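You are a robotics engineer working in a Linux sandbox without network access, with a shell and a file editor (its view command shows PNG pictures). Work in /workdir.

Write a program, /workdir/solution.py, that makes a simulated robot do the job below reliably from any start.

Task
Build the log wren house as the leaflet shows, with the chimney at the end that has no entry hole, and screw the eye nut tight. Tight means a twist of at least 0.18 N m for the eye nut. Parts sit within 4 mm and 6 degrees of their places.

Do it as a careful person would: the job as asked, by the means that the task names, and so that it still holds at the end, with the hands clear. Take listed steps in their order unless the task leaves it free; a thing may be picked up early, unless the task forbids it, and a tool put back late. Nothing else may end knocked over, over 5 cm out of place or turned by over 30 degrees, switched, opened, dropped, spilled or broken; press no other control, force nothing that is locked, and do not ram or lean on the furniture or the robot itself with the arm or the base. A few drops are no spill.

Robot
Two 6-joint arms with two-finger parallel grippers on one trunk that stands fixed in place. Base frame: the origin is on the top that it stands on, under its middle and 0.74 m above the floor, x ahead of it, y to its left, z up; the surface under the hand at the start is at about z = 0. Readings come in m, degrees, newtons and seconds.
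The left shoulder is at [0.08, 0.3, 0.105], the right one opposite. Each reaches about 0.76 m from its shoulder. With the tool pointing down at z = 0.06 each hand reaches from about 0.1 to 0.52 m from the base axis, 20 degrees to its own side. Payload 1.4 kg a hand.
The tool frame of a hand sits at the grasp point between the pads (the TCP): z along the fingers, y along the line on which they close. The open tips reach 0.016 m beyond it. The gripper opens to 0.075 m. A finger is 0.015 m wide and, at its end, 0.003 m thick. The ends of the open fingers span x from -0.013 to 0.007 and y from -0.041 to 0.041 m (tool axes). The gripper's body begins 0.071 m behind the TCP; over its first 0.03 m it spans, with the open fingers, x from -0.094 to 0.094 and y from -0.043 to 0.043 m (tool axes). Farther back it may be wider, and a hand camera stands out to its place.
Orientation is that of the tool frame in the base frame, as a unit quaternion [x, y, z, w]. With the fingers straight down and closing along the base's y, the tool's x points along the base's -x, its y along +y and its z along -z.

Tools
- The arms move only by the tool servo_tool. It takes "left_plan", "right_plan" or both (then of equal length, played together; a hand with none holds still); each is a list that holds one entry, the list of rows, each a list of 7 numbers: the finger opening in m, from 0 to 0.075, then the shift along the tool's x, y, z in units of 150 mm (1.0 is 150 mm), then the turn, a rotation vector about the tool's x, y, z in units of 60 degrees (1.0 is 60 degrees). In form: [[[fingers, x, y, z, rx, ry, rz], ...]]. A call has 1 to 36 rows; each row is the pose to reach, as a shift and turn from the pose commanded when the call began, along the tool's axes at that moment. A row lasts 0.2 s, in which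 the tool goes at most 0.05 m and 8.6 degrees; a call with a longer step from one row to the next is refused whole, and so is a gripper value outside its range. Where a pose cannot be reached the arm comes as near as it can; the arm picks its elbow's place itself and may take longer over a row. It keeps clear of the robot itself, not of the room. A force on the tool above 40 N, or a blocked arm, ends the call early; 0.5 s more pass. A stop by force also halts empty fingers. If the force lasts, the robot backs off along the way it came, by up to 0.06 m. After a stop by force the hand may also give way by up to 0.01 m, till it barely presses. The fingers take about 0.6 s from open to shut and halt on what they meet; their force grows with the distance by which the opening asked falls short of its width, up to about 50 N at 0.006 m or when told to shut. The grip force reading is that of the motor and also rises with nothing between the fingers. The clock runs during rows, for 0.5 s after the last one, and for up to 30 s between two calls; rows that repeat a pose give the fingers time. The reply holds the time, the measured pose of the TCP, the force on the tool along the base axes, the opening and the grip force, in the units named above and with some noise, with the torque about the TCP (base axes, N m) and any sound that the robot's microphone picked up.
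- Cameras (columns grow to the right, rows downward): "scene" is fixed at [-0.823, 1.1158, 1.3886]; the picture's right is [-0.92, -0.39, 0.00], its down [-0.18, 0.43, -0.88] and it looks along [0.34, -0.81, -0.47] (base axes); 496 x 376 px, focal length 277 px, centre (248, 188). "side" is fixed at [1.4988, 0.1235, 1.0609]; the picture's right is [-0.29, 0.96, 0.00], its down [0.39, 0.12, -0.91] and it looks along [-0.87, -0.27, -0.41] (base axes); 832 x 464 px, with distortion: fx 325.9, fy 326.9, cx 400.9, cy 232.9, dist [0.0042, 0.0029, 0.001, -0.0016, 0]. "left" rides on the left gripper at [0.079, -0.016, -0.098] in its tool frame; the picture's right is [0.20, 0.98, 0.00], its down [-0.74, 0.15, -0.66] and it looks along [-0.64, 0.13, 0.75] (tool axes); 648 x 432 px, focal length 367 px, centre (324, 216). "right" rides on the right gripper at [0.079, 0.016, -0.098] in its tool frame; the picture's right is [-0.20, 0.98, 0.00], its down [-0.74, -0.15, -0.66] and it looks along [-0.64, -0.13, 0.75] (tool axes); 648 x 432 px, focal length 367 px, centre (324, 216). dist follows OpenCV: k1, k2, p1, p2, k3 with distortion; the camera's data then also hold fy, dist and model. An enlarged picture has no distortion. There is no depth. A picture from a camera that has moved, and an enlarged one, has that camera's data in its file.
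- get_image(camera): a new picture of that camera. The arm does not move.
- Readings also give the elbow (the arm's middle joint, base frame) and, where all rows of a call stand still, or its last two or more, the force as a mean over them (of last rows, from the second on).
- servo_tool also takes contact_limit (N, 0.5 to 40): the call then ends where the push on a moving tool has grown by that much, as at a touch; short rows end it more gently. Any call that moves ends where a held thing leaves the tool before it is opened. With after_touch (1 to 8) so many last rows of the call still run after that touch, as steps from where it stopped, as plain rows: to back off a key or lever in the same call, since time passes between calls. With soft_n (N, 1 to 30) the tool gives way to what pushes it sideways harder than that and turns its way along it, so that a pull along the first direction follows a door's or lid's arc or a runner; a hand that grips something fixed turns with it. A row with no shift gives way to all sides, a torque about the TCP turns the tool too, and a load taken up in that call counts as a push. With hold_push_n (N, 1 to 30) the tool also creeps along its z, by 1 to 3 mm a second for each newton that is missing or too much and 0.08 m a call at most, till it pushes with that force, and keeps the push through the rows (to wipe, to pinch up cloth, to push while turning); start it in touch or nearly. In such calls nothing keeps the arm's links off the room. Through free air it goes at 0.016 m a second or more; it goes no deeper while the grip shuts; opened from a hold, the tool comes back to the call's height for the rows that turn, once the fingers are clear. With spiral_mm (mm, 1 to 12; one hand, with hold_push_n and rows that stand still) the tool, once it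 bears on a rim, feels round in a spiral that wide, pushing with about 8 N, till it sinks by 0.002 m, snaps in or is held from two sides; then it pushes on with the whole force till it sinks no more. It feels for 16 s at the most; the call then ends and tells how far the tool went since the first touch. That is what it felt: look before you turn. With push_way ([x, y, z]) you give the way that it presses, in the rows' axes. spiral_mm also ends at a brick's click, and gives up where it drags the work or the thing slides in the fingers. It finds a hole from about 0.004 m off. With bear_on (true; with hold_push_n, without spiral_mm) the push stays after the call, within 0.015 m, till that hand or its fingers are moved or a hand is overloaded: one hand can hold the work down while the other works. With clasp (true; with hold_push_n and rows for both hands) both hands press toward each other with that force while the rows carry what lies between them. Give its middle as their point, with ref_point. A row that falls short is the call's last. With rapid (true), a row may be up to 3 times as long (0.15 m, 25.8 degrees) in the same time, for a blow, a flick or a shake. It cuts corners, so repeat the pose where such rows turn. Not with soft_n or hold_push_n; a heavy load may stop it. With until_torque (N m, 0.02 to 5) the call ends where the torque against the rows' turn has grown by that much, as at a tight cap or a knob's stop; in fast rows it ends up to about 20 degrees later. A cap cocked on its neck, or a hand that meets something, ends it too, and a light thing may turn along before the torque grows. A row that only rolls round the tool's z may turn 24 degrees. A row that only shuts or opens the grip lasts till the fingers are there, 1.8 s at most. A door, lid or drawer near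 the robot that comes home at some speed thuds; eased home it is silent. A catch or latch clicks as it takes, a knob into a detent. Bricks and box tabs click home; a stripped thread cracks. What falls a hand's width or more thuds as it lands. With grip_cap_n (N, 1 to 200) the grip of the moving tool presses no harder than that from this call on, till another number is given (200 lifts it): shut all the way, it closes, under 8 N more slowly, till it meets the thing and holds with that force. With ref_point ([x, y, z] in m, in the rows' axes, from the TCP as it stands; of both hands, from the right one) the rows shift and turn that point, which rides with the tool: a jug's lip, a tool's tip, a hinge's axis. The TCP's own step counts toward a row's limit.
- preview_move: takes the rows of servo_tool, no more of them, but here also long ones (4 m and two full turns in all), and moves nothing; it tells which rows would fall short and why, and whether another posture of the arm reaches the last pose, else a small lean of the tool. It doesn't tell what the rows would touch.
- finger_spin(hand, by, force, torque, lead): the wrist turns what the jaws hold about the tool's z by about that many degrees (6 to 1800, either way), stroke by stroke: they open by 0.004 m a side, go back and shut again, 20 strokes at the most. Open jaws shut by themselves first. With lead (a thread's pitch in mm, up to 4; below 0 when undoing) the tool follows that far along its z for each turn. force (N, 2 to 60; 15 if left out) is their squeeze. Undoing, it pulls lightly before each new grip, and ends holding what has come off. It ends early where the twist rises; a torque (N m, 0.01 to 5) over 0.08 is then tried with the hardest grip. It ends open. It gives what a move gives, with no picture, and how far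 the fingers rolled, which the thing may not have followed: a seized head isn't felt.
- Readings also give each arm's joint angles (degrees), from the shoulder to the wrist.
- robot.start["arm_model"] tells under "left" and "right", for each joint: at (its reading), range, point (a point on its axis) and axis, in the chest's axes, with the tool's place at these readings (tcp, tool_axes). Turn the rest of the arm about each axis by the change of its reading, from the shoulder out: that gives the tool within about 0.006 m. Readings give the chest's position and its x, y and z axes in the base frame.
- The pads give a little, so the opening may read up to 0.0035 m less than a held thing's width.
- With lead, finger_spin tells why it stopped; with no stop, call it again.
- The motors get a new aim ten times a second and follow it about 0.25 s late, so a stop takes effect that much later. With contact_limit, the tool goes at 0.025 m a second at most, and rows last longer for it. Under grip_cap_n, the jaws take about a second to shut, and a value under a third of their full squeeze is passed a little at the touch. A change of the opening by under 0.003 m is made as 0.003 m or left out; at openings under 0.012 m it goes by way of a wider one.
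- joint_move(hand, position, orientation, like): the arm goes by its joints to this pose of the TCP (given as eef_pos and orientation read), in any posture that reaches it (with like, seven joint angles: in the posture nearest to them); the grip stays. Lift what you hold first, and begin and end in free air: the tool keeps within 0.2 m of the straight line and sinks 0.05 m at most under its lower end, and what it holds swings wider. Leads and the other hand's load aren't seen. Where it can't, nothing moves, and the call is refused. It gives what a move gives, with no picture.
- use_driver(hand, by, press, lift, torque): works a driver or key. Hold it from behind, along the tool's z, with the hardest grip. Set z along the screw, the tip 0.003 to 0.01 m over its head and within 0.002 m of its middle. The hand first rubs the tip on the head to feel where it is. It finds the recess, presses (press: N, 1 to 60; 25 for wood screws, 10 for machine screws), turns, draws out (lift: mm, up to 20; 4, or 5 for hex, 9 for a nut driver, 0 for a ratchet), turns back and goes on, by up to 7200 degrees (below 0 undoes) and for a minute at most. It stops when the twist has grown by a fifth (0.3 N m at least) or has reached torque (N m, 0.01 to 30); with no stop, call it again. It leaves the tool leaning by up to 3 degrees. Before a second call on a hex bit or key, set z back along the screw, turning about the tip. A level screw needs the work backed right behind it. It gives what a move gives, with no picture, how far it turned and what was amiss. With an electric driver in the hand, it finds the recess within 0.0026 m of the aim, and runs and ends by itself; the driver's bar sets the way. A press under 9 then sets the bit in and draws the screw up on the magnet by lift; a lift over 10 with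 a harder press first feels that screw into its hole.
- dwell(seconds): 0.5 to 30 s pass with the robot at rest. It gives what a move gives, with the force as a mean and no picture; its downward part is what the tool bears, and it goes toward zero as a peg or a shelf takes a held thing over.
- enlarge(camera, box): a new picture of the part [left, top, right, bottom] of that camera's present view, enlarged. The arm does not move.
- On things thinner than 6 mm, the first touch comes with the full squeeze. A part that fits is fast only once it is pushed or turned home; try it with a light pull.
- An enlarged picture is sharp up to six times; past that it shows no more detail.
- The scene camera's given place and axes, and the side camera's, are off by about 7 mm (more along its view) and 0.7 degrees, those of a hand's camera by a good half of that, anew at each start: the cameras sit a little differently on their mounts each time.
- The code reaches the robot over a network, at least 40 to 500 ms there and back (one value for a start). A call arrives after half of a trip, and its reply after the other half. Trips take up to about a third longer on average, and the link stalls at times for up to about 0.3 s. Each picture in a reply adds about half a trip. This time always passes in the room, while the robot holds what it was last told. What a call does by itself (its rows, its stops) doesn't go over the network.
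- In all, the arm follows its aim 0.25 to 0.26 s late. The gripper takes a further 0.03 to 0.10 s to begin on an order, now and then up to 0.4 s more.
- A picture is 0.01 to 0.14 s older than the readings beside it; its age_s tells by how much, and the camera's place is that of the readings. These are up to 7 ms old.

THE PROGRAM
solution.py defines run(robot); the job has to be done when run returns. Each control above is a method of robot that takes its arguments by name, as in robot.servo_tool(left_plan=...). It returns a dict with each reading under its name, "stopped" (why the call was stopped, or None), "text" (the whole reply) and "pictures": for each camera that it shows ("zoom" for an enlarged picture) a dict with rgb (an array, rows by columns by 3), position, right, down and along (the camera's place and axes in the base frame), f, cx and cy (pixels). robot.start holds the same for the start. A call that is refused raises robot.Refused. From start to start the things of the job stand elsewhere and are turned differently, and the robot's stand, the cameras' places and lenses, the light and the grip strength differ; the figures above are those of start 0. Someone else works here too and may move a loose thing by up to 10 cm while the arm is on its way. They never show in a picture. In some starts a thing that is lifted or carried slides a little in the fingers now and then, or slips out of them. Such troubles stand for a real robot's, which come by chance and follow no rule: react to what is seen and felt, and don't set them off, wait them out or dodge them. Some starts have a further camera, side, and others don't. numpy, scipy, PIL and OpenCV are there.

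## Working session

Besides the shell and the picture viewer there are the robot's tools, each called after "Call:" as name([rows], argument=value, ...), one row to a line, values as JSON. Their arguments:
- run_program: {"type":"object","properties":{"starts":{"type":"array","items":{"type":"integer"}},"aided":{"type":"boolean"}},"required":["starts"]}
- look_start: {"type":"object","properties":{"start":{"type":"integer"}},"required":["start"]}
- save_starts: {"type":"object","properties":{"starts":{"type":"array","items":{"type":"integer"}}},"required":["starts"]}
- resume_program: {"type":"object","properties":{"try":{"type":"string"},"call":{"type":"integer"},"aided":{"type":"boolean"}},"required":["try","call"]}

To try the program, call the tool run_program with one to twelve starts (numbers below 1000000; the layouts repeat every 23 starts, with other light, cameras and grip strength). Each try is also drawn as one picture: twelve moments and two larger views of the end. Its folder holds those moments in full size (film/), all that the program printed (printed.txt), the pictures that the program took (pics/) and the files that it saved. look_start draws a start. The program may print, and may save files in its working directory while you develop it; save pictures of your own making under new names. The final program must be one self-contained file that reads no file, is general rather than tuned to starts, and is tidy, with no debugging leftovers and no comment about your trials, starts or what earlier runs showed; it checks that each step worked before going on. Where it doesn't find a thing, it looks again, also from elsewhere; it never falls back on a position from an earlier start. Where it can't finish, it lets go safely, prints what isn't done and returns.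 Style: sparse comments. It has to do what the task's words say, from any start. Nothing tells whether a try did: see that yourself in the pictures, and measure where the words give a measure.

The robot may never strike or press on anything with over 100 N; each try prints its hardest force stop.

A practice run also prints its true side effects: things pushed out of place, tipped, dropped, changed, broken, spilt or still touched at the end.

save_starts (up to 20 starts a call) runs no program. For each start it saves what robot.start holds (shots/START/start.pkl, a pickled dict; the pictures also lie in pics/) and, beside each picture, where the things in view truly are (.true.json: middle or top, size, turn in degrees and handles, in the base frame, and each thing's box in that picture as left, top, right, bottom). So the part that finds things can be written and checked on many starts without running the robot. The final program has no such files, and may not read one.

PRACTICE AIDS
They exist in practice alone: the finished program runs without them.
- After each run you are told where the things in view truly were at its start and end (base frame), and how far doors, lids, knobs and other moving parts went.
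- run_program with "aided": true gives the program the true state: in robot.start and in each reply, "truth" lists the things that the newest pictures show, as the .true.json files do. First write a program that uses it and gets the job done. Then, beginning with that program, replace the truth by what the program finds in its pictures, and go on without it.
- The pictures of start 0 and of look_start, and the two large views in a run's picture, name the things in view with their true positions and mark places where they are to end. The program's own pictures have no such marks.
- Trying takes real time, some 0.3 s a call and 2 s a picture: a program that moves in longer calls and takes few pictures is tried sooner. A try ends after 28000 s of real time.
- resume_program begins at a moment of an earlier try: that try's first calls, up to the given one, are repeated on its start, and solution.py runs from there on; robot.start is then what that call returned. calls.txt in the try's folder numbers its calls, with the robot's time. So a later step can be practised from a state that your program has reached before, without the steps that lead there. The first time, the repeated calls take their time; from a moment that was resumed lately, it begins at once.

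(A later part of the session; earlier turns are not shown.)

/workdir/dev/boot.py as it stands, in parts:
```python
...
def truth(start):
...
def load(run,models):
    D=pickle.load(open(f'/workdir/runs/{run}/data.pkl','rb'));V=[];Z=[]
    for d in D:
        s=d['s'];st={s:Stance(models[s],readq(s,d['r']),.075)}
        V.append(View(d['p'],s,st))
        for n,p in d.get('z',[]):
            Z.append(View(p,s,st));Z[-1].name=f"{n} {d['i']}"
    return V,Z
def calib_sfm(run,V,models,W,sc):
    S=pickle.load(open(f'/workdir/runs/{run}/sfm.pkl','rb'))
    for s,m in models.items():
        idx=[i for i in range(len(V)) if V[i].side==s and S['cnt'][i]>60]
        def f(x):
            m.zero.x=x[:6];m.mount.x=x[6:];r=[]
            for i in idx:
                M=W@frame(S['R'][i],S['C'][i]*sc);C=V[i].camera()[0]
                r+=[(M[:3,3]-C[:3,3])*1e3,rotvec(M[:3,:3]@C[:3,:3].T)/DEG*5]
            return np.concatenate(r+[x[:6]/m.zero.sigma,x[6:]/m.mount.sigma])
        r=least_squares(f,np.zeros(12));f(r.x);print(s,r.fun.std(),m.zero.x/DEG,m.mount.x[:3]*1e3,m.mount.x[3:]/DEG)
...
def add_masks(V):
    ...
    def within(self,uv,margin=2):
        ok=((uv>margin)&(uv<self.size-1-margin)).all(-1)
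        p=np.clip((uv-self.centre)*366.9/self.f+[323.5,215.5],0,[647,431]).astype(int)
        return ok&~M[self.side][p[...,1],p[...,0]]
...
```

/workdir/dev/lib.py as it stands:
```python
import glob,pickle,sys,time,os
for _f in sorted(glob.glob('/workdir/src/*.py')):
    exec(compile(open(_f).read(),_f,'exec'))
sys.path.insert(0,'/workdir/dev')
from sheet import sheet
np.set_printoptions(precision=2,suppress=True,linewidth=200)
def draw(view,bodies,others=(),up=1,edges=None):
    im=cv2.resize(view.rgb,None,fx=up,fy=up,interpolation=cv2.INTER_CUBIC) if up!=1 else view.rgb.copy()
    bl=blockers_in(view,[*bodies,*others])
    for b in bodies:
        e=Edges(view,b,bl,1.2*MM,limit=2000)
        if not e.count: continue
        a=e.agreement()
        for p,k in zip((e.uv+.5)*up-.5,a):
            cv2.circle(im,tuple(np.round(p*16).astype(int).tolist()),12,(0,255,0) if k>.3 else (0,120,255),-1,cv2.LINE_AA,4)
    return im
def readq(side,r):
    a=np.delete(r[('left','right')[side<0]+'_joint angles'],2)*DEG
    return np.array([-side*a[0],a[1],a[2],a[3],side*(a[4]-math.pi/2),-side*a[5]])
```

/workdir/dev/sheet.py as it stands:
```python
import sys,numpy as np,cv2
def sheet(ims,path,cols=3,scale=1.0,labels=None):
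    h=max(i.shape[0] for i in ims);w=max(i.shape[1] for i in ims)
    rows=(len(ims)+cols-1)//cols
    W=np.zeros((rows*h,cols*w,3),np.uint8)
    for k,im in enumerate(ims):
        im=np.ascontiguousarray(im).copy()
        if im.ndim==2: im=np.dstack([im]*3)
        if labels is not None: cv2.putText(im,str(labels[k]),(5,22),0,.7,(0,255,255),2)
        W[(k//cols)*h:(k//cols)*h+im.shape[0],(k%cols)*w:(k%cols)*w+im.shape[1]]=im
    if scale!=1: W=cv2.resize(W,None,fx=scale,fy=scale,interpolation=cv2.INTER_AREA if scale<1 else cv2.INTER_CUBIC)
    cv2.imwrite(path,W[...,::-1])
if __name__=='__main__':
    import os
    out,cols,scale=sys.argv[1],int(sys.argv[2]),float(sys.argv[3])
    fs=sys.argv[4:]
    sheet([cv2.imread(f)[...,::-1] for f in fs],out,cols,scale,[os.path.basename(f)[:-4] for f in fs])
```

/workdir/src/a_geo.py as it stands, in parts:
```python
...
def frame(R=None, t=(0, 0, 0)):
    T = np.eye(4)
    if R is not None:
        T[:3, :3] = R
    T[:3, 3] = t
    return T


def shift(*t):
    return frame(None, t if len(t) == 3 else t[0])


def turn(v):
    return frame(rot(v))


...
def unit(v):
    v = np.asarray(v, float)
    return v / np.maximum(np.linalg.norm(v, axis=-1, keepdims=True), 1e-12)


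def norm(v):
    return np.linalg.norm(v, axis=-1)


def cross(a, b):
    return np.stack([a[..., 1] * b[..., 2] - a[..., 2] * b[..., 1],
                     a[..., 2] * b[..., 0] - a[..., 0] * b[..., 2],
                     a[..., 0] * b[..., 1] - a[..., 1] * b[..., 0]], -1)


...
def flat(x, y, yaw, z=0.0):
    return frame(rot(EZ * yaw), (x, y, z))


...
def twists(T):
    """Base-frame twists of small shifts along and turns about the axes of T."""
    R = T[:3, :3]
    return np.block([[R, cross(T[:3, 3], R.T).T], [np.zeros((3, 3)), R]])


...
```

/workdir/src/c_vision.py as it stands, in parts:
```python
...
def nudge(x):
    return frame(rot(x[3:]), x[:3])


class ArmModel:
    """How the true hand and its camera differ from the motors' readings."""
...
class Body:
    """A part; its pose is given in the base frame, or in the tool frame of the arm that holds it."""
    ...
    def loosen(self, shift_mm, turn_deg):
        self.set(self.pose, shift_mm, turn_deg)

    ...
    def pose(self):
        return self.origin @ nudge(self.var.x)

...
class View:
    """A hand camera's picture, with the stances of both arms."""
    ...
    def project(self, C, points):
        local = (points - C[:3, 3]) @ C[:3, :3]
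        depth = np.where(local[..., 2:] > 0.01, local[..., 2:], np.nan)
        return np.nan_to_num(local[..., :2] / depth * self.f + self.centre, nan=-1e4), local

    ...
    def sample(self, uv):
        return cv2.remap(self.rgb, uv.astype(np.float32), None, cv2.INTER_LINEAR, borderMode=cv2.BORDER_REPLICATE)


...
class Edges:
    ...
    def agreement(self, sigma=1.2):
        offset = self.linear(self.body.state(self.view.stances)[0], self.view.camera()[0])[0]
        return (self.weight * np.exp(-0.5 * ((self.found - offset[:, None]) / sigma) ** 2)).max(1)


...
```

View /workdir/v/a.png

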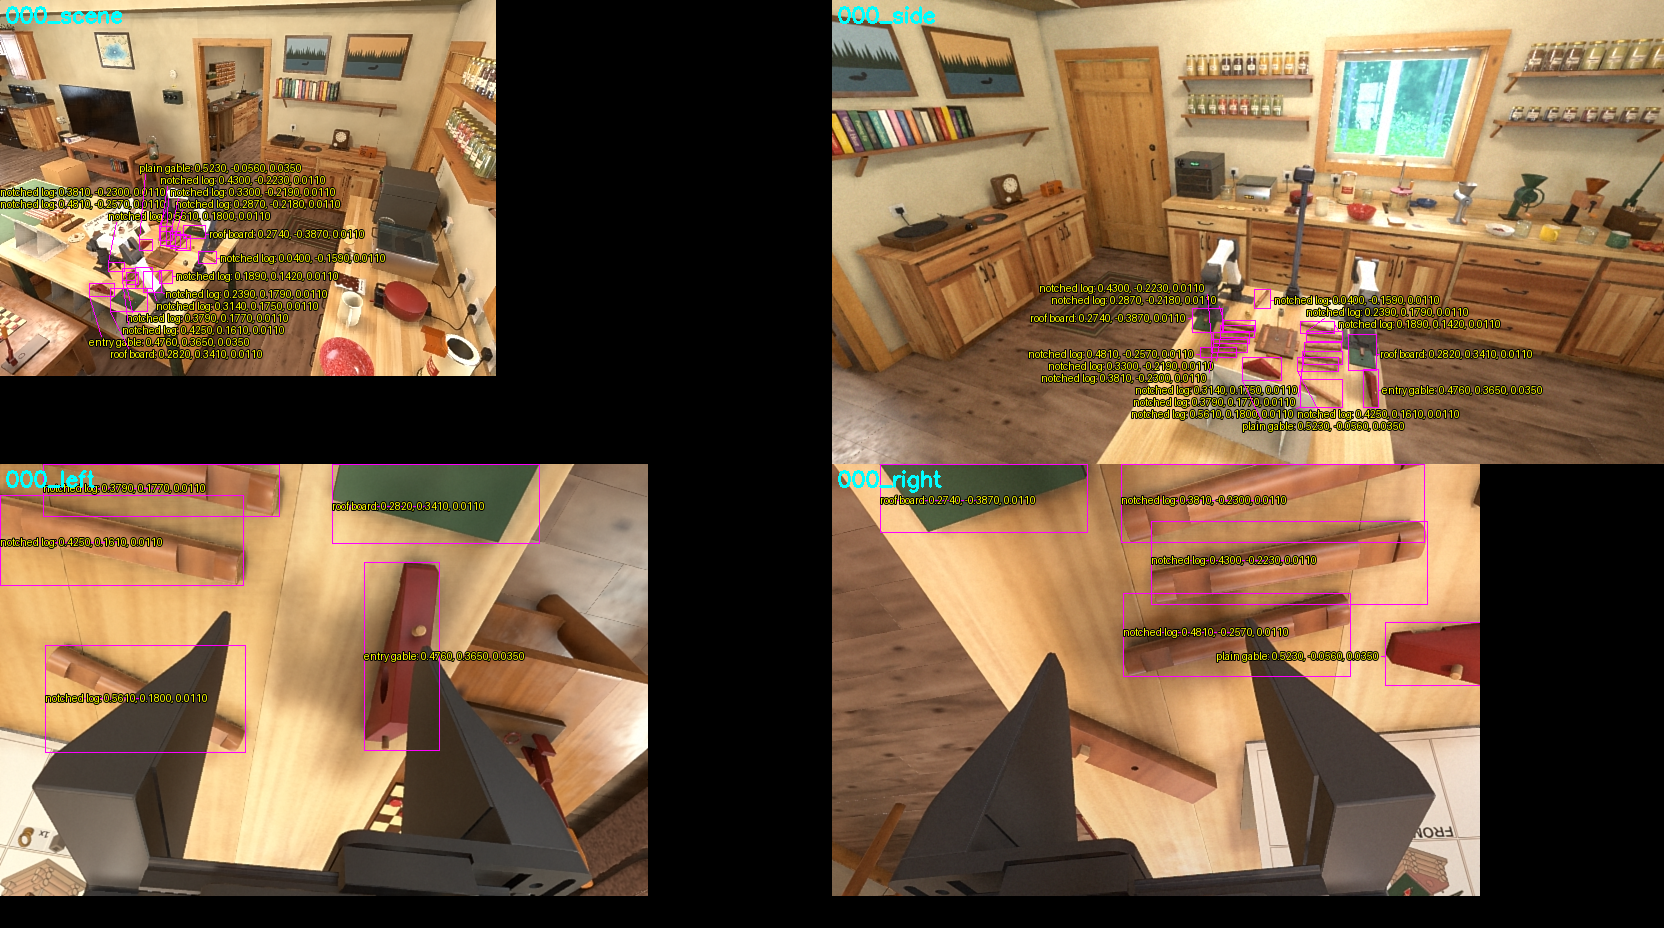

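```bash
cd /workdir; cat dev/sfm.py; cat dev/fitkin.py; python3 -c "
import pickle
S=pickle.load(open('runs/005_start1/sfm.pkl','rb'));print({k:getattr(v,'shape',len(v)) for k,v in S.items()})
D=pickle.load(open('runs/005_start1/data.pkl','rb'));print(D[0].keys(),D[0]['p'].keys(),D[0]['r'].keys())
"
```

```text
import sys,pickle,numpy as np,cv2,time
sys.path.insert(0,'/workdir/dev')
from kin import *
import scipy.sparse as sp, scipy.sparse.linalg as spl
run=sys.argv[1]
D=pickle.load(open(f'{run}/data.pkl','rb'))
masks={}
for s in(1,-1):
    st=np.array([d['p']['rgb'] for d in D if d['s']==s])
    med=np.median(st.max(3),0);m=(med<100).astype(np.uint8)
    m=cv2.morphologyEx(m,cv2.MORPH_OPEN,np.ones((3,3)));m=cv2.dilate(m,np.ones((17,17)));masks[s]=(1-m)*255
sift=cv2.SIFT_create(1500,contrastThreshold=.008,edgeThreshold=12,enable_precise_upscale=True)
K=[];Ds=[];Rs=[];Cs=[]
for d in D:
    g=cv2.cvtColor(d['p']['rgb'],cv2.COLOR_RGB2GRAY)
    k,de=sift.detectAndCompute(g,masks[d['s']].astype(np.uint8))
    de=np.sqrt(de/de.sum(1,keepdims=True))
    p=d['p'];K.append((np.array([x.pt for x in k])+.5-[p['cx'],p['cy']])/p['f']);Ds.append(de)
    Rs.append(Ro.from_matrix(np.c_[p['right'],p['down'],p['along']]).as_matrix());Cs.append(p['position'])
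Rs=np.array(Rs);Cs=np.array(Cs);N=len(D);f=366.9
print(np.mean([len(k) for k in K]))
M={}
for i in range(N):
    for j in range(i):
        S=Ds[i]@Ds[j].T;a=S.argmax(1);b=S.argmax(0)
        d=np.sqrt(np.maximum(0,2-2*np.partition(S,-2,1)[:,-2:]))
        ii=np.where((b[a]==np.arange(len(a)))&(d[:,1]<.85*d[:,0]))[0];jj=a[ii]
        if len(ii)<12:continue
        u=np.c_[K[i][ii],np.ones(len(ii))]@Rs[i].T;v=np.c_[K[j][jj],np.ones(len(ii))]@Rs[j].T
        u/=np.linalg.norm(u,axis=1)[:,None];v/=np.linalg.norm(v,axis=1)[:,None]
        n=np.cross(u,v);dist=abs(n@(Cs[i]-Cs[j]))/np.linalg.norm(n,axis=1)
        ok=dist<.05;ii=ii[ok];jj=jj[ok]
        if len(ii)<12:continue
        E,inl=cv2.findEssentialMat(K[i][ii],K[j][jj],np.eye(3),cv2.RANSAC,.999,1/f)
        if E is None or inl.sum()<14:continue
        inl=inl.ravel()>0;M[i,j]=(ii[inl],jj[inl])
par={}
def find(x):
    while par.setdefault(x,x)!=x: par[x]=par[par[x]];x=par[x]
    return x
for(i,j),(ii,jj)in M.items():
    for a,b in zip(ii,jj):par[find((i,a))]=find((j,b))
tr={}
for x in list(par):tr.setdefault(find(x),[]).append(x)
tr=[t for t in tr.values() if len(t)>=3 and len({i for i,_ in t})>=len(t)*.8]
X=[];obs=[]
for t in tr:
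    A=np.zeros((3,3));b=np.zeros(3)
    for i,k in t:
        u=Rs[i]@np.r_[K[i][k],1];u/=np.linalg.norm(u);P=np.eye(3)-np.outer(u,u);A+=P;b+=P@Cs[i]
    if np.linalg.eigvalsh(A)[0]<.02:continue
    x=np.linalg.solve(A,b)
    if np.linalg.norm(x-[.35,0,0])>.7 or any((x-Cs[i])@Rs[i][:,2]<.05 for i,_ in t):continue
    for i,k in t:obs.append((i,len(X),*K[i][k]))
    X.append(x)
X=np.array(X);obs=np.array(obs);ci=obs[:,0].astype(int);pi=obs[:,1].astype(int);uv=obs[:,2:]
print(len(M),len(X),len(obs))
R=Rs.copy();C=Cs.copy()
def skew(v):
    S=np.zeros(v.shape[:-1]+(3,3));S[...,0,1]=-v[...,2];S[...,0,2]=v[...,1];S[...,1,2]=-v[...,0];return S-np.swapaxes(S,-1,-2)
for it,sg in enumerate([20]*3+[8]*3+[3]*4+[1]*8+[.6]*10):
    d=X[pi]-C[ci];Rt=np.swapaxes(R[ci],1,2);c=np.einsum('nij,nj->ni',Rt,d);c[:,2]=np.maximum(c[:,2],.02)
    r=(c[:,:2]/c[:,2:]-uv)*f;e=np.linalg.norm(r,axis=1);w=1/(1+(e/sg)**2)
    Jp=np.zeros((len(c),2,3));Jp[:,0,0]=Jp[:,1,1]=f/c[:,2];Jp[:,:,2]=-f*c[:,:2]/c[:,2:]**2
    JX=Jp@Rt;Jc=np.concatenate([-JX,JX@skew(d)],2)
    Jall=np.concatenate([Jc,JX],2)*w[:,None,None]
    cols=np.concatenate([ci[:,None]*6+np.arange(6),6*N+pi[:,None]*3+np.arange(3)],1)
    J=sp.csr_matrix((Jall.ravel(),(np.repeat(np.arange(2*len(c)),9),np.repeat(cols[:,None],2,1).ravel())),shape=(2*len(c),6*N+3*len(X)))
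    wp=np.r_[np.tile([1/.03]*3+[1/.2]*3,N),np.full(3*len(X),1/.05)]**2
    rp=np.r_[np.c_[C-Cs,Ro.from_matrix(R@np.swapaxes(Rs,1,2)).as_rotvec()].ravel(),np.zeros(3*len(X))]
    H=(J.T@J+sp.diags(wp)).tocsc();g=J.T@(r*w[:,None]).ravel()+wp*rp
    n=6*N;Hp=H[n:,n:].tobsr((3,3));Hp.sort_indices();Hi=sp.bsr_matrix((np.linalg.inv(Hp.data),Hp.indices,Hp.indptr));B=H[:n,n:]
    dc=-np.linalg.solve((H[:n,:n]-B@Hi@B.T).toarray(),g[:n]-B@(Hi@g[n:]));dp=-Hi@(g[n:]+B.T@dc)
    dc=dc.reshape(-1,6);C+=dc[:,:3];R=Ro.from_rotvec(dc[:,3:]).as_matrix()@R;X+=dp.reshape(-1,3)
print('median',np.median(e),(e<1).mean())
cnt=np.bincount(ci[e<1],minlength=N);print(cnt)
pickle.dump(dict(R=R,C=C,X=X,cnt=cnt,good=np.bincount(pi[e<1],minlength=len(X)),s=[d['s'] for d in D],q=[np.delete(d['r'][('left','right')[d['s']<0]+'_joint angles'],2) for d in D],cmd=[d['cmd'] for d in D],Rs=Rs,Cs=Cs,tcp=[d['r'][('left','right')[d['s']<0]+'_eef_pos'] for d in D],quat=[d['r'][('left','right')[d['s']<0]+'_orientation'] for d in D]),open(f'{run}/sfm.pkl','wb'))
for i in range(0,N,6):print(i,cnt[i],((C[i]-Cs[i])*1e3).round(1),np.degrees(Ro.from_matrix(R[i]@Rs[i].T).as_rotvec()).round(1))
import sys,pickle,numpy as np
sys.path.insert(0,'/workdir/dev')
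from kin import *
np.set_printoptions(precision=2,suppress=True,linewidth=200)
S=pickle.load(open(sys.argv[1]+'/sfm.pkl','rb'))
N=len(S['R']);sd=np.array(S['s']);Q=np.radians(S['q']);CM=np.array(S['cmd'])
MASS=[1.47,.98,.47,.40,.70]
def grav(s,q):
    T,p,a=fk(s,q,True)
    com=[(p[1]+p[2])/2,(p[2]+p[3])/2,(p[3]+p[4])/2,(p[4]+p[5])/2,T[:3,3]+T[:3,:3]@[-.03,0,-.09]]
    return np.array([sum(a[j]@np.cross(com[k]-p[j],[0,0,-9.81*MASS[k]]) for k in range(max(j-1,0),5)) for j in range(6)])
def T4(R,t):
    T=np.eye(4);T[:3,:3]=R;T[:3,3]=t;return T
def E(x):return T4(Ro.from_rotvec(x[3:]).as_matrix(),x[:3])
def vfk(s,q):
    P,A,T=chain(s);M=np.tile(np.eye(4),(len(q),1,1))
    for j in range(6):
        Ej=np.tile(np.eye(4),(len(q),1,1));Ej[:,:3,:3]=Ro.from_rotvec(np.outer(q[:,j]-REF[j],A[j])).as_matrix();Ej[:,:3,3]=P[j]-Ej[:,:3,:3]@P[j];M=M@Ej
    return M@T
Tt=np.array([T4(Ro.from_quat(S['quat'][i]).as_matrix(),S['tcp'][i]) for i in range(N)])
Cn=np.array([T4(S['Rs'][i],S['Cs'][i]) for i in range(N)])
mount={}
for s in(1,-1):
    k=sd==s
    d=np.linalg.inv(vfk(s,Q[k]))@Tt[k];print('fk vs tcp',d[:,:3,3].mean(0)*1e3,d[:,:3,3].std(0)*1e3)
    Ms=np.linalg.inv(Tt[k])@Cn[k]
    mount[s]=T4(Ro.from_matrix(Ms[:,:3,:3]).mean().as_matrix(),Ms[:,:3,3].mean(0))
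    print('mount',(mount[s][:3,3]*1e3),Ms[:,:3,3].std(0)*1e3,np.degrees(Ro.from_matrix(Ms[:,:3,:3]@mount[s][:3,:3].T).as_rotvec()).std(0))
    print((Ms[:8,:3,3]*1e3).T)
Qr=Q.copy()
G=np.array([grav(sd[i],Qr[i]) for i in range(N)])
dirn=np.sign(CM-np.r_[CM[:1]*0,CM[:-1]])
ok=S['cnt']>50
def model(x,use):
    out=np.zeros((N,6));W=E(x[:6]);sc=1+x[6]
    for s in(1,-1):
        y=x[7:7+42] if s==1 else x[49:];i=sd==s
        dq=y[:6]+use[0]*y[12:18]*G[i]+use[1]*y[18:24]*dirn[i]+use[2]*y[24:30]*np.tanh(G[i]/.1)+use[3]*y[30:36]*(Qr[i]-Qr[i].mean(0))
        B=E(y[36:42]*use[4]);O=T4(np.eye(3),[.06,.3*s,0])
        P=O@B@np.linalg.inv(O)@vfk(s,Qr[i]+dq)@mount[s]@E(y[6:12])
        M=np.tile(np.eye(4),(i.sum(),1,1));M[:,:3,:3]=S['R'][i];M[:,:3,3]=S['C'][i]*sc;M=W@M
        out[i]=np.c_[(M[:,:3,3]-P[:,:3,3])*1e3,np.degrees(Ro.from_matrix(M[:,:3,:3]@np.swapaxes(P[:,:3,:3],1,2)).as_rotvec())]
    return out
for use in([0,0,0,0,0],[1,0,0,0,0],[1,1,0,0,0],[1,1,1,0,0],[1,1,1,1,0],[1,1,1,1,1]):
    f=lambda x:np.r_[(model(x,use)[ok]*[1,1,1,5,5,5]).ravel(),x*10]
    x=np.zeros(91)
    for it in range(8):
        r=f(x);J=np.array([(f(x+1e-6*e)-r)/1e-6 for e in np.eye(91)]).T
        w=1/np.sqrt(1+(r/(3 if it>1 else 30))**2);x-=np.linalg.lstsq(J*w[:,None],r*w,rcond=None)[0]
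    e=model(x,use)[ok];print(use,'rms',e.std(0),'W',x[:3]*1e3,np.degrees(x[3:6]),x[6]*100)
    for y in(x[7:49],x[49:]):
        print('   off',np.degrees(y[:6]),'cam',y[6:9]*1e3,np.degrees(y[9:12]))
        for k,n in enumerate(['comp','dir','gsign','gain']):
            if use[k]:print('      ',n,np.degrees(y[12+6*k:18+6*k]))
        if use[4]:print('      base',y[36:39]*1e3,np.degrees(y[39:]))
print(G.mean(0),G.std(0))
{'R': (92, 3, 3), 'C': (92, 3), 'X': (3359, 3), 'cnt': (92,), 'good': (3359,), 's': 92, 'q': 92, 'cmd': 92, 'Rs': (92, 3, 3), 'Cs': (92, 3), 'tcp': 92, 'quat': 92}
dict_keys(['s', 'cmd', 'r0', 'r', 'p']) dict_keys(['position', 'right', 'down', 'along', 'f', 'cx', 'cy', 'age_s', 'rgb']) dict_keys(['stopped', 'text', 'clock', 'left_eef_pos', 'left_orientation', 'left_ft_force', 'left_mean force', 'left_ft_torque', 'left_grip_width', 'left_grip_force', 'left_joint angles', 'left_elbow', 'right_eef_pos', 'right_orientation', 'right_ft_force', 'right_mean force', 'right_ft_torque', 'right_grip_width', 'right_grip_force', 'right_joint angles', 'right_elbow', 'chest position', 'chest axes', 'head pan, tilt', 'pictures'])
```

```bash
cd /workdir/dev; cat > t2.py <<'E'
from boot import *
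run=sys.argv[1];st=int(run.split('start')[1])
S=pickle.load(open(f'/workdir/runs/{run}/sfm.pkl','rb'))
X=S['X'][S['good']>=3]
rng=np.random.default_rng(0);best=(0,)
for k in range(3000):
    p=X[rng.choice(len(X),3,False)];n=unit(np.cross(p[1]-p[0],p[2]-p[0]));n*=np.sign(n[2])
    if n[2]<.98:continue
    c=(abs((X-p[0])@n)<.0007).sum()
    if c>best[0]:best=(c,n,p[0])
c,n,p=best;I=abs((X-p)@n)<.001;m=X[I].mean(0);n=np.linalg.svd(X[I]-m,full_matrices=False)[2][2];n*=np.sign(n[2])
print(len(X),c,n,m)
h=(X-m)@n*1e3;print(np.histogram(h,np.arange(-6,30,1.))[0])
W=turn(np.cross(n,EZ));W[:3,3]=[m[0],m[1],0]-W[:3,:3]@m
models={1:ArmModel(1),-1:ArmModel(-1)}
V,_=load(run,models);M=add_masks(V)
xs,ys=np.meshgrid(np.arange(0,.75,.001),np.arange(.55,-.55,-.001));P=np.dstack([xs,ys,xs*0+.011])
ims=[]
for i,v in enumerate(V):
    if S['cnt'][i]<60:continue
    C=W@frame(S['R'][i],S['C'][i]);uv,loc=v.project(C,P);im=v.sample(uv).astype(np.float16);im[~v.within(uv)|(norm(loc)>.45)]=np.nan;ims.append(im)
im=np.nan_to_num(np.nanmedian(np.array(ims[::2]),0)).astype(np.uint8)
for b in truth(st):
    s=b.shape;q=put(b.pose,[(s.low[0],s.low[1],0),(s.low[0],s.high[1],0),(s.high[0],s.high[1],0),(s.high[0],s.low[1],0)])
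    cv2.polylines(im,[np.c_[q[:,0]*1e3,550-q[:,1]*1e3].round().astype(np.int32)],True,(0,255,255))
sheet([im],'/workdir/v/a.png',1,1.2)
pickle.dump(W,open(f'/workdir/runs/{run}/plane.pkl','wb'))
E
python3 t2.py 005_start1 2>&1 | grep -v Warn
```

```text
  im=np.nan_to_num(np.nanmedian(np.array(ims[::2]),0)).astype(np.uint8)
2321 502 [-0.01 -0.01  1.  ] [ 0.42 -0.12  0.  ]
[  6   7   8  26  62 281 314  90  22  30  22  25  21  23  21  22  20  13  22  29  33  55  83  79  62  41  47  46  30  26  28  11   5   7   8]
```

View /workdir/v/a.png

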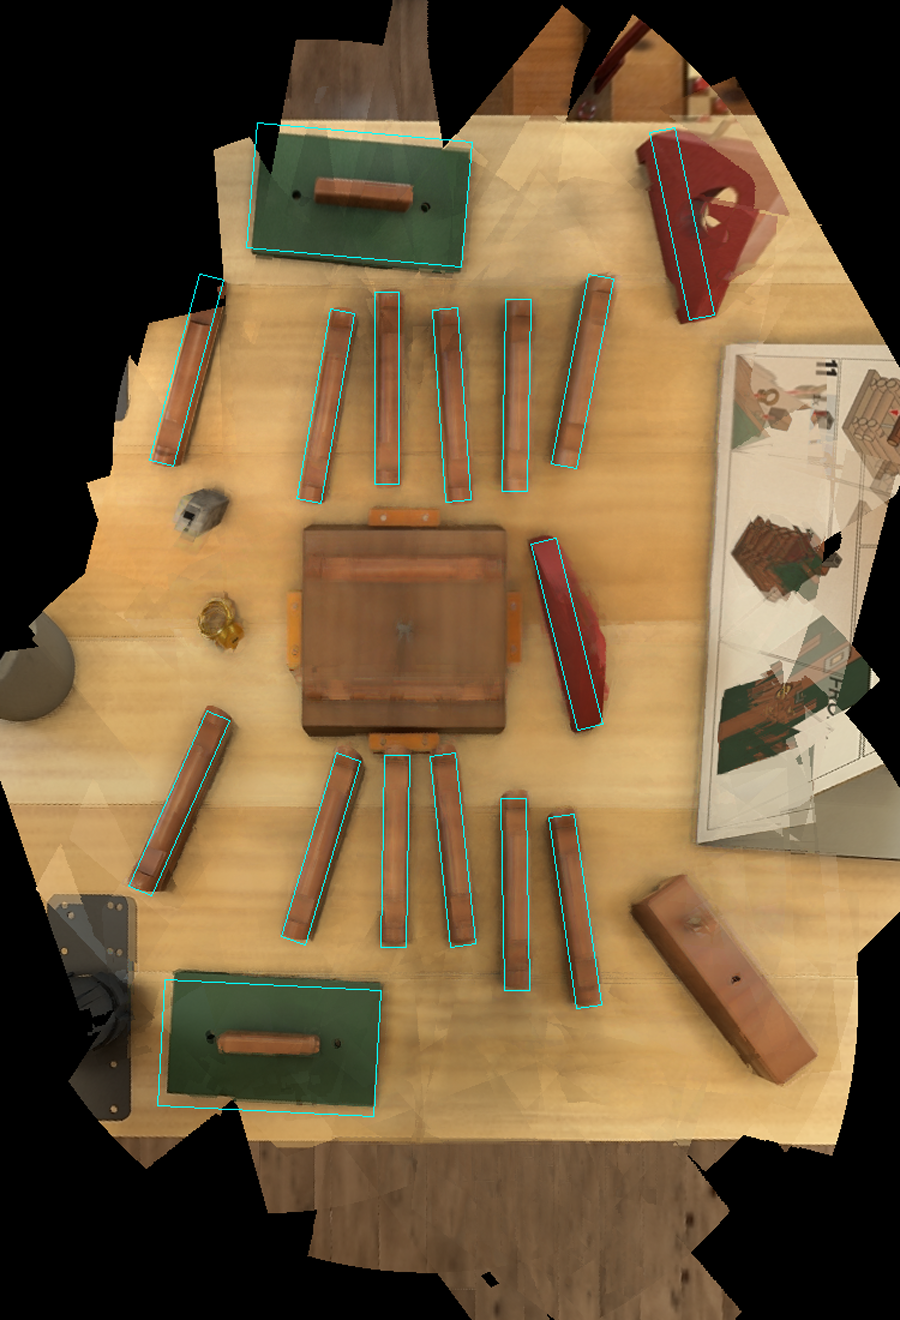

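```bash
cd /workdir/dev; cat > t3.py <<'E'
from boot import *
models={1:ArmModel(1),-1:ArmModel(-1)}
V,_=load('005_start1',models);add_masks(V)
W=pickle.load(open('/workdir/runs/005_start1/plane.pkl','rb'))
sc=1.006
W=shift(-.0025,-.001,0)@W;W[2,3]*=sc
calib_sfm('005_start1',V,models,W,sc)
B=truth(1)
for b in B:b.loosen([.5,.5,.01],[.01,.01,.4])
L=[b for b in B if b.kind=='log']
t=time.time()
free=[v for m in models.values() for v in(m.zero,m.mount,m.sag)]+[b.var for b in L]
E=fit(V[::2],L,free,others=[b for b in B if b.kind!='log'],reaches=(5,3,2,1.5))
print(time.time()-t,np.mean(np.concatenate([e.agreement() for e in E])))
for m in models.values():print(m.zero.x/DEG,m.sag.x/DEG,m.mount.x[:3]*1e3,m.mount.x[3:]/DEG)
print(np.array([np.r_[b.var.x[:2]*1e3,b.var.x[5]/DEG] for b in L]).T)
pickle.dump({s:(m.zero.x,m.sag.x,m.mount.x) for s,m in models.items()},open('cal1.pkl','wb'))
B+=[Body('base',flat(.336,.026,0)),Body('cleats',flat(.336,.026,0)),Body('ridge',flat(.603,-.268,127*DEG)),Body('chimney',flat(.168,.124,.5))]
sheet([draw(V[i],B) for i in(16,28,64,87)],'/workdir/v/a.png',2,1.3)
E
OMP_NUM_THREADS=1 python3 t3.py
```

```text
1 1.4929720484165747 [-0.06  1.8  -2.55  2.44  0.38  2.27] [-6.52 -0.93  0.38] [ 0.08 -0.2   0.13]
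-1 1.390251805372416 [ 0.82  0.09 -0.86  0.38 -0.99 -3.56] [-1.46  0.42 -3.22] [0.43 0.3  0.11]
6.52523398399353 0.6536807833303292
[ 0.03  2.37 -2.01  2.2   0.61  2.08] [ 0.   -3.06  1.93  1.63 -5.43  0.  ] [-6.45  0.33 -3.43] [-0.17 -0.16  0.16]
[ 0.06  0.35 -1.01  0.63 -0.61 -4.49] [ 0.    0.46  1.53 -0.01 -2.66 -0.  ] [-1.6   1.92 -7.28] [ 0.31  0.16 -0.06]
[[ 0.02  0.11 -1.17 -0.79 -2.28 -1.01 -0.14  2.53  1.94  1.31  1.67  1.88]
 [-3.7  -3.1  -1.98 -1.03  1.71 -1.19 -1.23 -0.35 -0.49 -1.27 -0.77  0.27]
 [ 0.36  0.44 -0.16  0.48  0.77  0.14  0.53  0.24  0.35 -0.    0.17 -0.19]]
```

View /workdir/v/a.png

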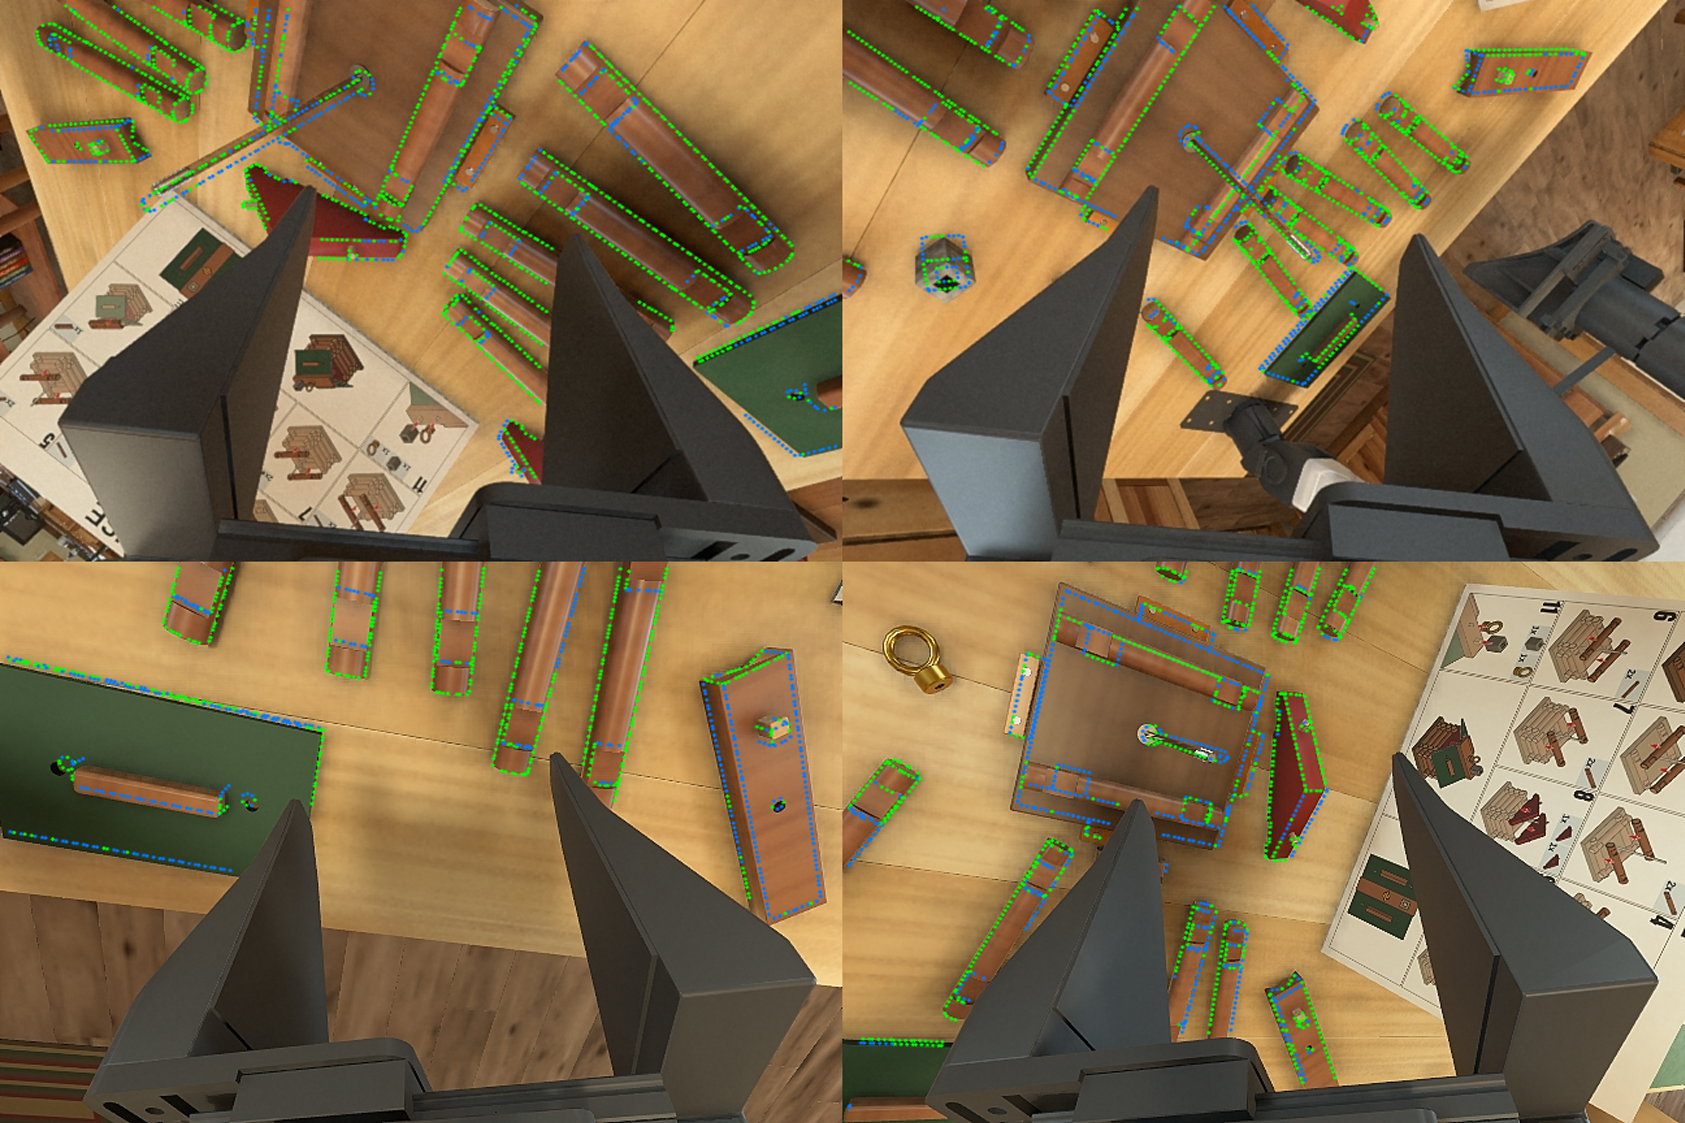

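```bash
cd /workdir/dev; cat > truecam.py <<'E'
from boot import *
class Fixed:
    def __init__(s,T,sig=(.01,.002)):s.T=T;s.var=Var([sig[0]*MM]*3+[sig[1]*DEG]*3)
    def camera(s):
        T=s.T@nudge(s.var.x);return T,{s.var:twists(T)}
def fixed_views(run,Cs):
    D=pickle.load(open(f'/workdir/runs/{run}/data.pkl','rb'))
    return [View(d['p'],d['s'],{d['s']:Fixed(C)}) for d,C in zip(D,Cs)]
if __name__=='__main__':
  for run in sys.argv[1:]:
    st=int(run.split('start')[1])
    S=pickle.load(open(f'/workdir/runs/{run}/sfm.pkl','rb'));W=pickle.load(open(f'/workdir/runs/{run}/plane.pkl','rb'))
    Cs=np.array([W@frame(R,C) for R,C in zip(S['R'],S['C'])])
    for it in range(4):
        V=fixed_views(run,Cs);add_masks(V);V=[v for v,c in zip(V,S['cnt']) if c>60]
        B=truth(st);L=[b for b in B if b.kind=='log'];T0=np.array([b.pose[:3,3] for b in L])
        for b in L:b.loosen([5,5,.01 if it<2 else 2],[.01,.01,2])
        E=fit(V[it%2::2],L,[b.var for b in L],others=[b for b in B if b.kind!='log'],reaches=(8,4,2) if it==0 else (3,1.5))
        P=np.array([b.pose[:3,3] for b in L]);a=P[:,0]+1j*P[:,1];b=T0[:,0]+1j*T0[:,1];w=np.ones(len(a))
        for k in range(10):
            m,c=np.linalg.lstsq(np.c_[a,a*0+1]*w[:,None],b*w,rcond=None)[0];r=abs(m*a+c-b);w=1/(1+(r/.0015)**2)
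        print(run,abs(m),np.angle(m)/DEG,c*1e3,r*1e3,np.mean(np.concatenate([e.agreement() for e in E])))
        Cs[:,:3,3]*=abs(m);Cs=flat(c.real,c.imag,np.angle(m))@Cs
    print(P[:,2]*1e3)
    pickle.dump(Cs,open(f'/workdir/runs/{run}/cams.pkl','wb'))
E
export OMP_NUM_THREADS=1; (python3 t2.py 005_start2; python3 truecam.py 005_start1 005_start2) 2>&1 | grep -v -e Warn -e nan_to & (python3 t2.py 005_start6; python3 truecam.py 005_start6) 2>&1 | grep -v -e Warn -e nan_to; wait
```

```text
bash: line 106:  1879 Killed                     python3 t2.py 005_start6
Traceback (most recent call last):
  File "/workdir/dev/truecam.py", line 12, in <module>
    S=pickle.load(open(f'/workdir/runs/{run}/sfm.pkl','rb'));W=pickle.load(open(f'/workdir/runs/{run}/plane.pkl','rb'))
                                                                           ~~~~^^^^^^^^^^^^^^^^^^^^^^^^^^^^^^^^^^^^^^^
FileNotFoundError: [Errno 2] No such file or directory: '/workdir/runs/005_start6/plane.pkl'
2263 157 [-0.02  0.01  1.  ] [ 0.36 -0.02  0.02]
[ 35  43  66  86 105 106 117  87  59  59  52  29  17  11   9   9   5   9   8  13   7  16  14  21   8  14  10   3  10   5  10   2   6   8   3]
005_start1 1.0095416132246242 0.18059539287102308 (-4.367442336279489-2.4548277654291124j) [0.99 1.28 1.35 0.37 0.47 0.41 0.72 0.44 1.34 0.7  0.83 0.31] 0.6646181719880264
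005_start1 1.0011110625195372 -0.02086061728996155 (-0.3280208713682226-0.04155499946552389j) [0.12 0.5  0.42 0.46 0.61 0.56 0.16 0.25 0.33 0.68 0.44 0.59] 0.7052740049180787
005_start1 1.000398428728078 0.008977123342695011 (-0.10085380450981969+0.06636800934695408j) [0.33 0.44 0.17 0.56 0.49 0.27 0.11 0.27 0.27 0.67 0.2  0.41] 0.6963132885171193
005_start1 0.9996320331741195 -0.016675002406676794 (0.11711381667841655+0.003298987416352432j) [0.14 0.45 0.4  0.5  0.66 0.55 0.1  0.27 0.24 0.61 0.37 0.64] 0.7086948818837174
[10.85 11.03 11.13 11.13 10.9  11.3  11.17 11.19 10.94 10.99 10.92 10.98]
005_start2 0.9994014878749031 0.01170371335904542 (-0.7531044447967842+0.48190023656312325j) [0.56 1.62 1.62 0.36 4.79 3.93 3.88 0.81 3.83 3.24 0.4  2.31] 0.3060631232203117
005_start2 1.0011474699203464 -0.06903970237929775 (-0.10214786034837514+0.23230852662928006j) [1.77 0.47 0.35 0.66 1.91 0.81 0.72 1.46 0.69 1.1  1.67 0.81] 0.27626312727033514
005_start2 0.9981850813170584 -0.04478555485914443 (0.34668722479663694+0.5254177833433593j) [0.92 0.9  0.45 0.95 3.56 0.3  2.45 0.49 1.24 0.55 0.33 1.84] 0.30450956126987655
005_start2 1.002078848628127 -0.07921021565111185 (-0.7716842450798785+0.6534778877340569j) [0.55 0.45 0.33 0.45 0.32 0.22 1.14 1.18 0.33 1.03 1.24 0.64] 0.2937679504612263
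[ 8.21 11.81 11.85  5.97 12.97  8.15 11.41 10.67 10.04 10.23  9.34  9.16]
```

```bash
cd /workdir/dev; cat > plane.py <<'E'
from lib import *
for run in sys.argv[1:]:
    S=pickle.load(open(f'/workdir/runs/{run}/sfm.pkl','rb'))
    X=S['X'][S['good']>=3];X=X[(X[:,0]<.6)&(abs(X[:,1])<.42)&(X[:,2]>-.04)]
    rng=np.random.default_rng(0);best=(-1e9,)
    for k in range(20000):
        p=X[rng.choice(len(X),3,False)];n=unit(np.cross(p[1]-p[0],p[2]-p[0]));n*=np.sign(n[2])
        if n[2]<.99:continue
        h=(X-p[0])@n;c=(abs(h)<.0007).sum()-(h<-.002).sum()*2
        if c>best[0]:best=(c,n,p[0])
    c,n,p=best;I=abs((X-p)@n)<.001;m=X[I].mean(0);n=np.linalg.svd(X[I]-m,full_matrices=False)[2][2];n*=np.sign(n[2])
    print(len(X),c,n*100,m)
    h=(X-m)@n*1e3;print(np.histogram(h,np.arange(-6,30,1.))[0])
    W=turn(np.cross(n,EZ));W[:3,3]=[m[0],m[1],0]-W[:3,:3]@m
    pickle.dump(W,open(f'/workdir/runs/{run}/plane.pkl','wb'))
E
export OMP_NUM_THREADS=1; python3 plane.py 005_start2 005_start6; sed -i 's/range(4):/range(5):/; s/(8,4,2) if it==0/(16,8,4,2) if it<2/' truecam.py;  python3 truecam.py 005_start2 & python3 truecam.py 005_start6; wait
```

```text
1440 50 [-2.18  1.31 99.97] [ 0.38 -0.01  0.01]
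[  5   3   4   8  28  59  76  41  28  36  31  23  30  37  47  39  35  13  24  32  64  80 110  92 107  86  71  50  47  25  16   8   5   2   5]
1174 32 [-3.73  1.21 99.92] [ 0.45 -0.05  0.01]
[ 1  1  1  3  7 26 39 34 30 32 40 26 21 33 34 36 26 44 22 25 39 35 57 76 70 56 73 46 51 37 22 20 15  5  6]
005_start6 1.0097919091244822 1.057982519061337 (-7.123483205171265-1.9001098589716001j) [1.33 0.33 1.85 1.03 1.07 0.96 0.97 0.29 2.69 2.58 2.79 0.15] 0.6054975344442172
005_start6 1.0038247347362956 -0.008679476676360771 (-1.6584432238947155-0.1281719737062246j) [1.   0.36 0.72 1.08 1.75 0.64 0.84 0.89 0.81 0.82 0.71 0.1 ] 0.6390006990486492
005_start6 1.000563527221468 -0.03431652323218083 (-0.25041696446744527-0.05242201641508353j) [0.55 0.3  0.64 0.84 1.1  0.08 0.32 0.57 0.24 0.47 0.25 0.02] 0.6618972777835265
005_start6 0.9994657536016224 0.04368458963745553 (0.1574350233942819-0.266116646535458j) [0.4  0.29 0.81 0.62 1.23 0.19 0.42 0.59 0.62 0.2  0.27 0.16] 0.6685479356378017
005_start6 1.0005197398372327 -0.04483821670458489 (-0.14869414101267225+0.27031866118317244j) [0.55 0.3  0.59 0.85 1.06 0.09 0.3  0.56 0.25 0.48 0.24 0.05] 0.661126125225182
[13.03 13.23 13.49 13.3  13.1  13.18 12.37 12.11 10.53 11.72 11.21 10.59]
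005_start2 1.0157477040402447 -0.32135448017251106 (-8.478217731102216+4.398209329907339j) [0.86 0.9  0.55 0.43 1.01 0.05 0.49 1.56 1.22 0.77 0.17 0.25] 0.6119629190714758
005_start2 1.0046433724585835 -0.07979691772905408 (-1.5766083962609165+0.8862095060232226j) [1.58 1.   0.07 0.53 0.79 0.81 0.86 0.14 0.27 0.38 0.25 0.62] 0.6418204379412532
005_start2 1.0002711855604127 -0.017145141263707794 (-0.1049967648512371+0.06143035192642866j) [0.97 0.61 0.29 0.18 0.26 0.5  0.52 0.45 0.23 0.32 0.26 0.4 ] 0.6727831918935199
005_start2 0.9994794318988071 0.025210755316366296 (0.18715621773064137-0.0701917502711049j) [0.67 0.58 0.24 0.24 0.21 0.42 0.63 0.4  0.11 0.41 0.26 0.56] 0.6651983510825047
005_start2 1.00032132817665 -0.020577300887644954 (-0.10445948694127338+0.029085480345465584j) [0.95 0.61 0.32 0.15 0.16 0.53 0.51 0.46 0.26 0.35 0.28 0.4 ] 0.6718692298054219
[12.02 12.27 12.54 12.59 11.33 12.35 11.65 10.13 11.11 11.14 11.43 11.13]
```

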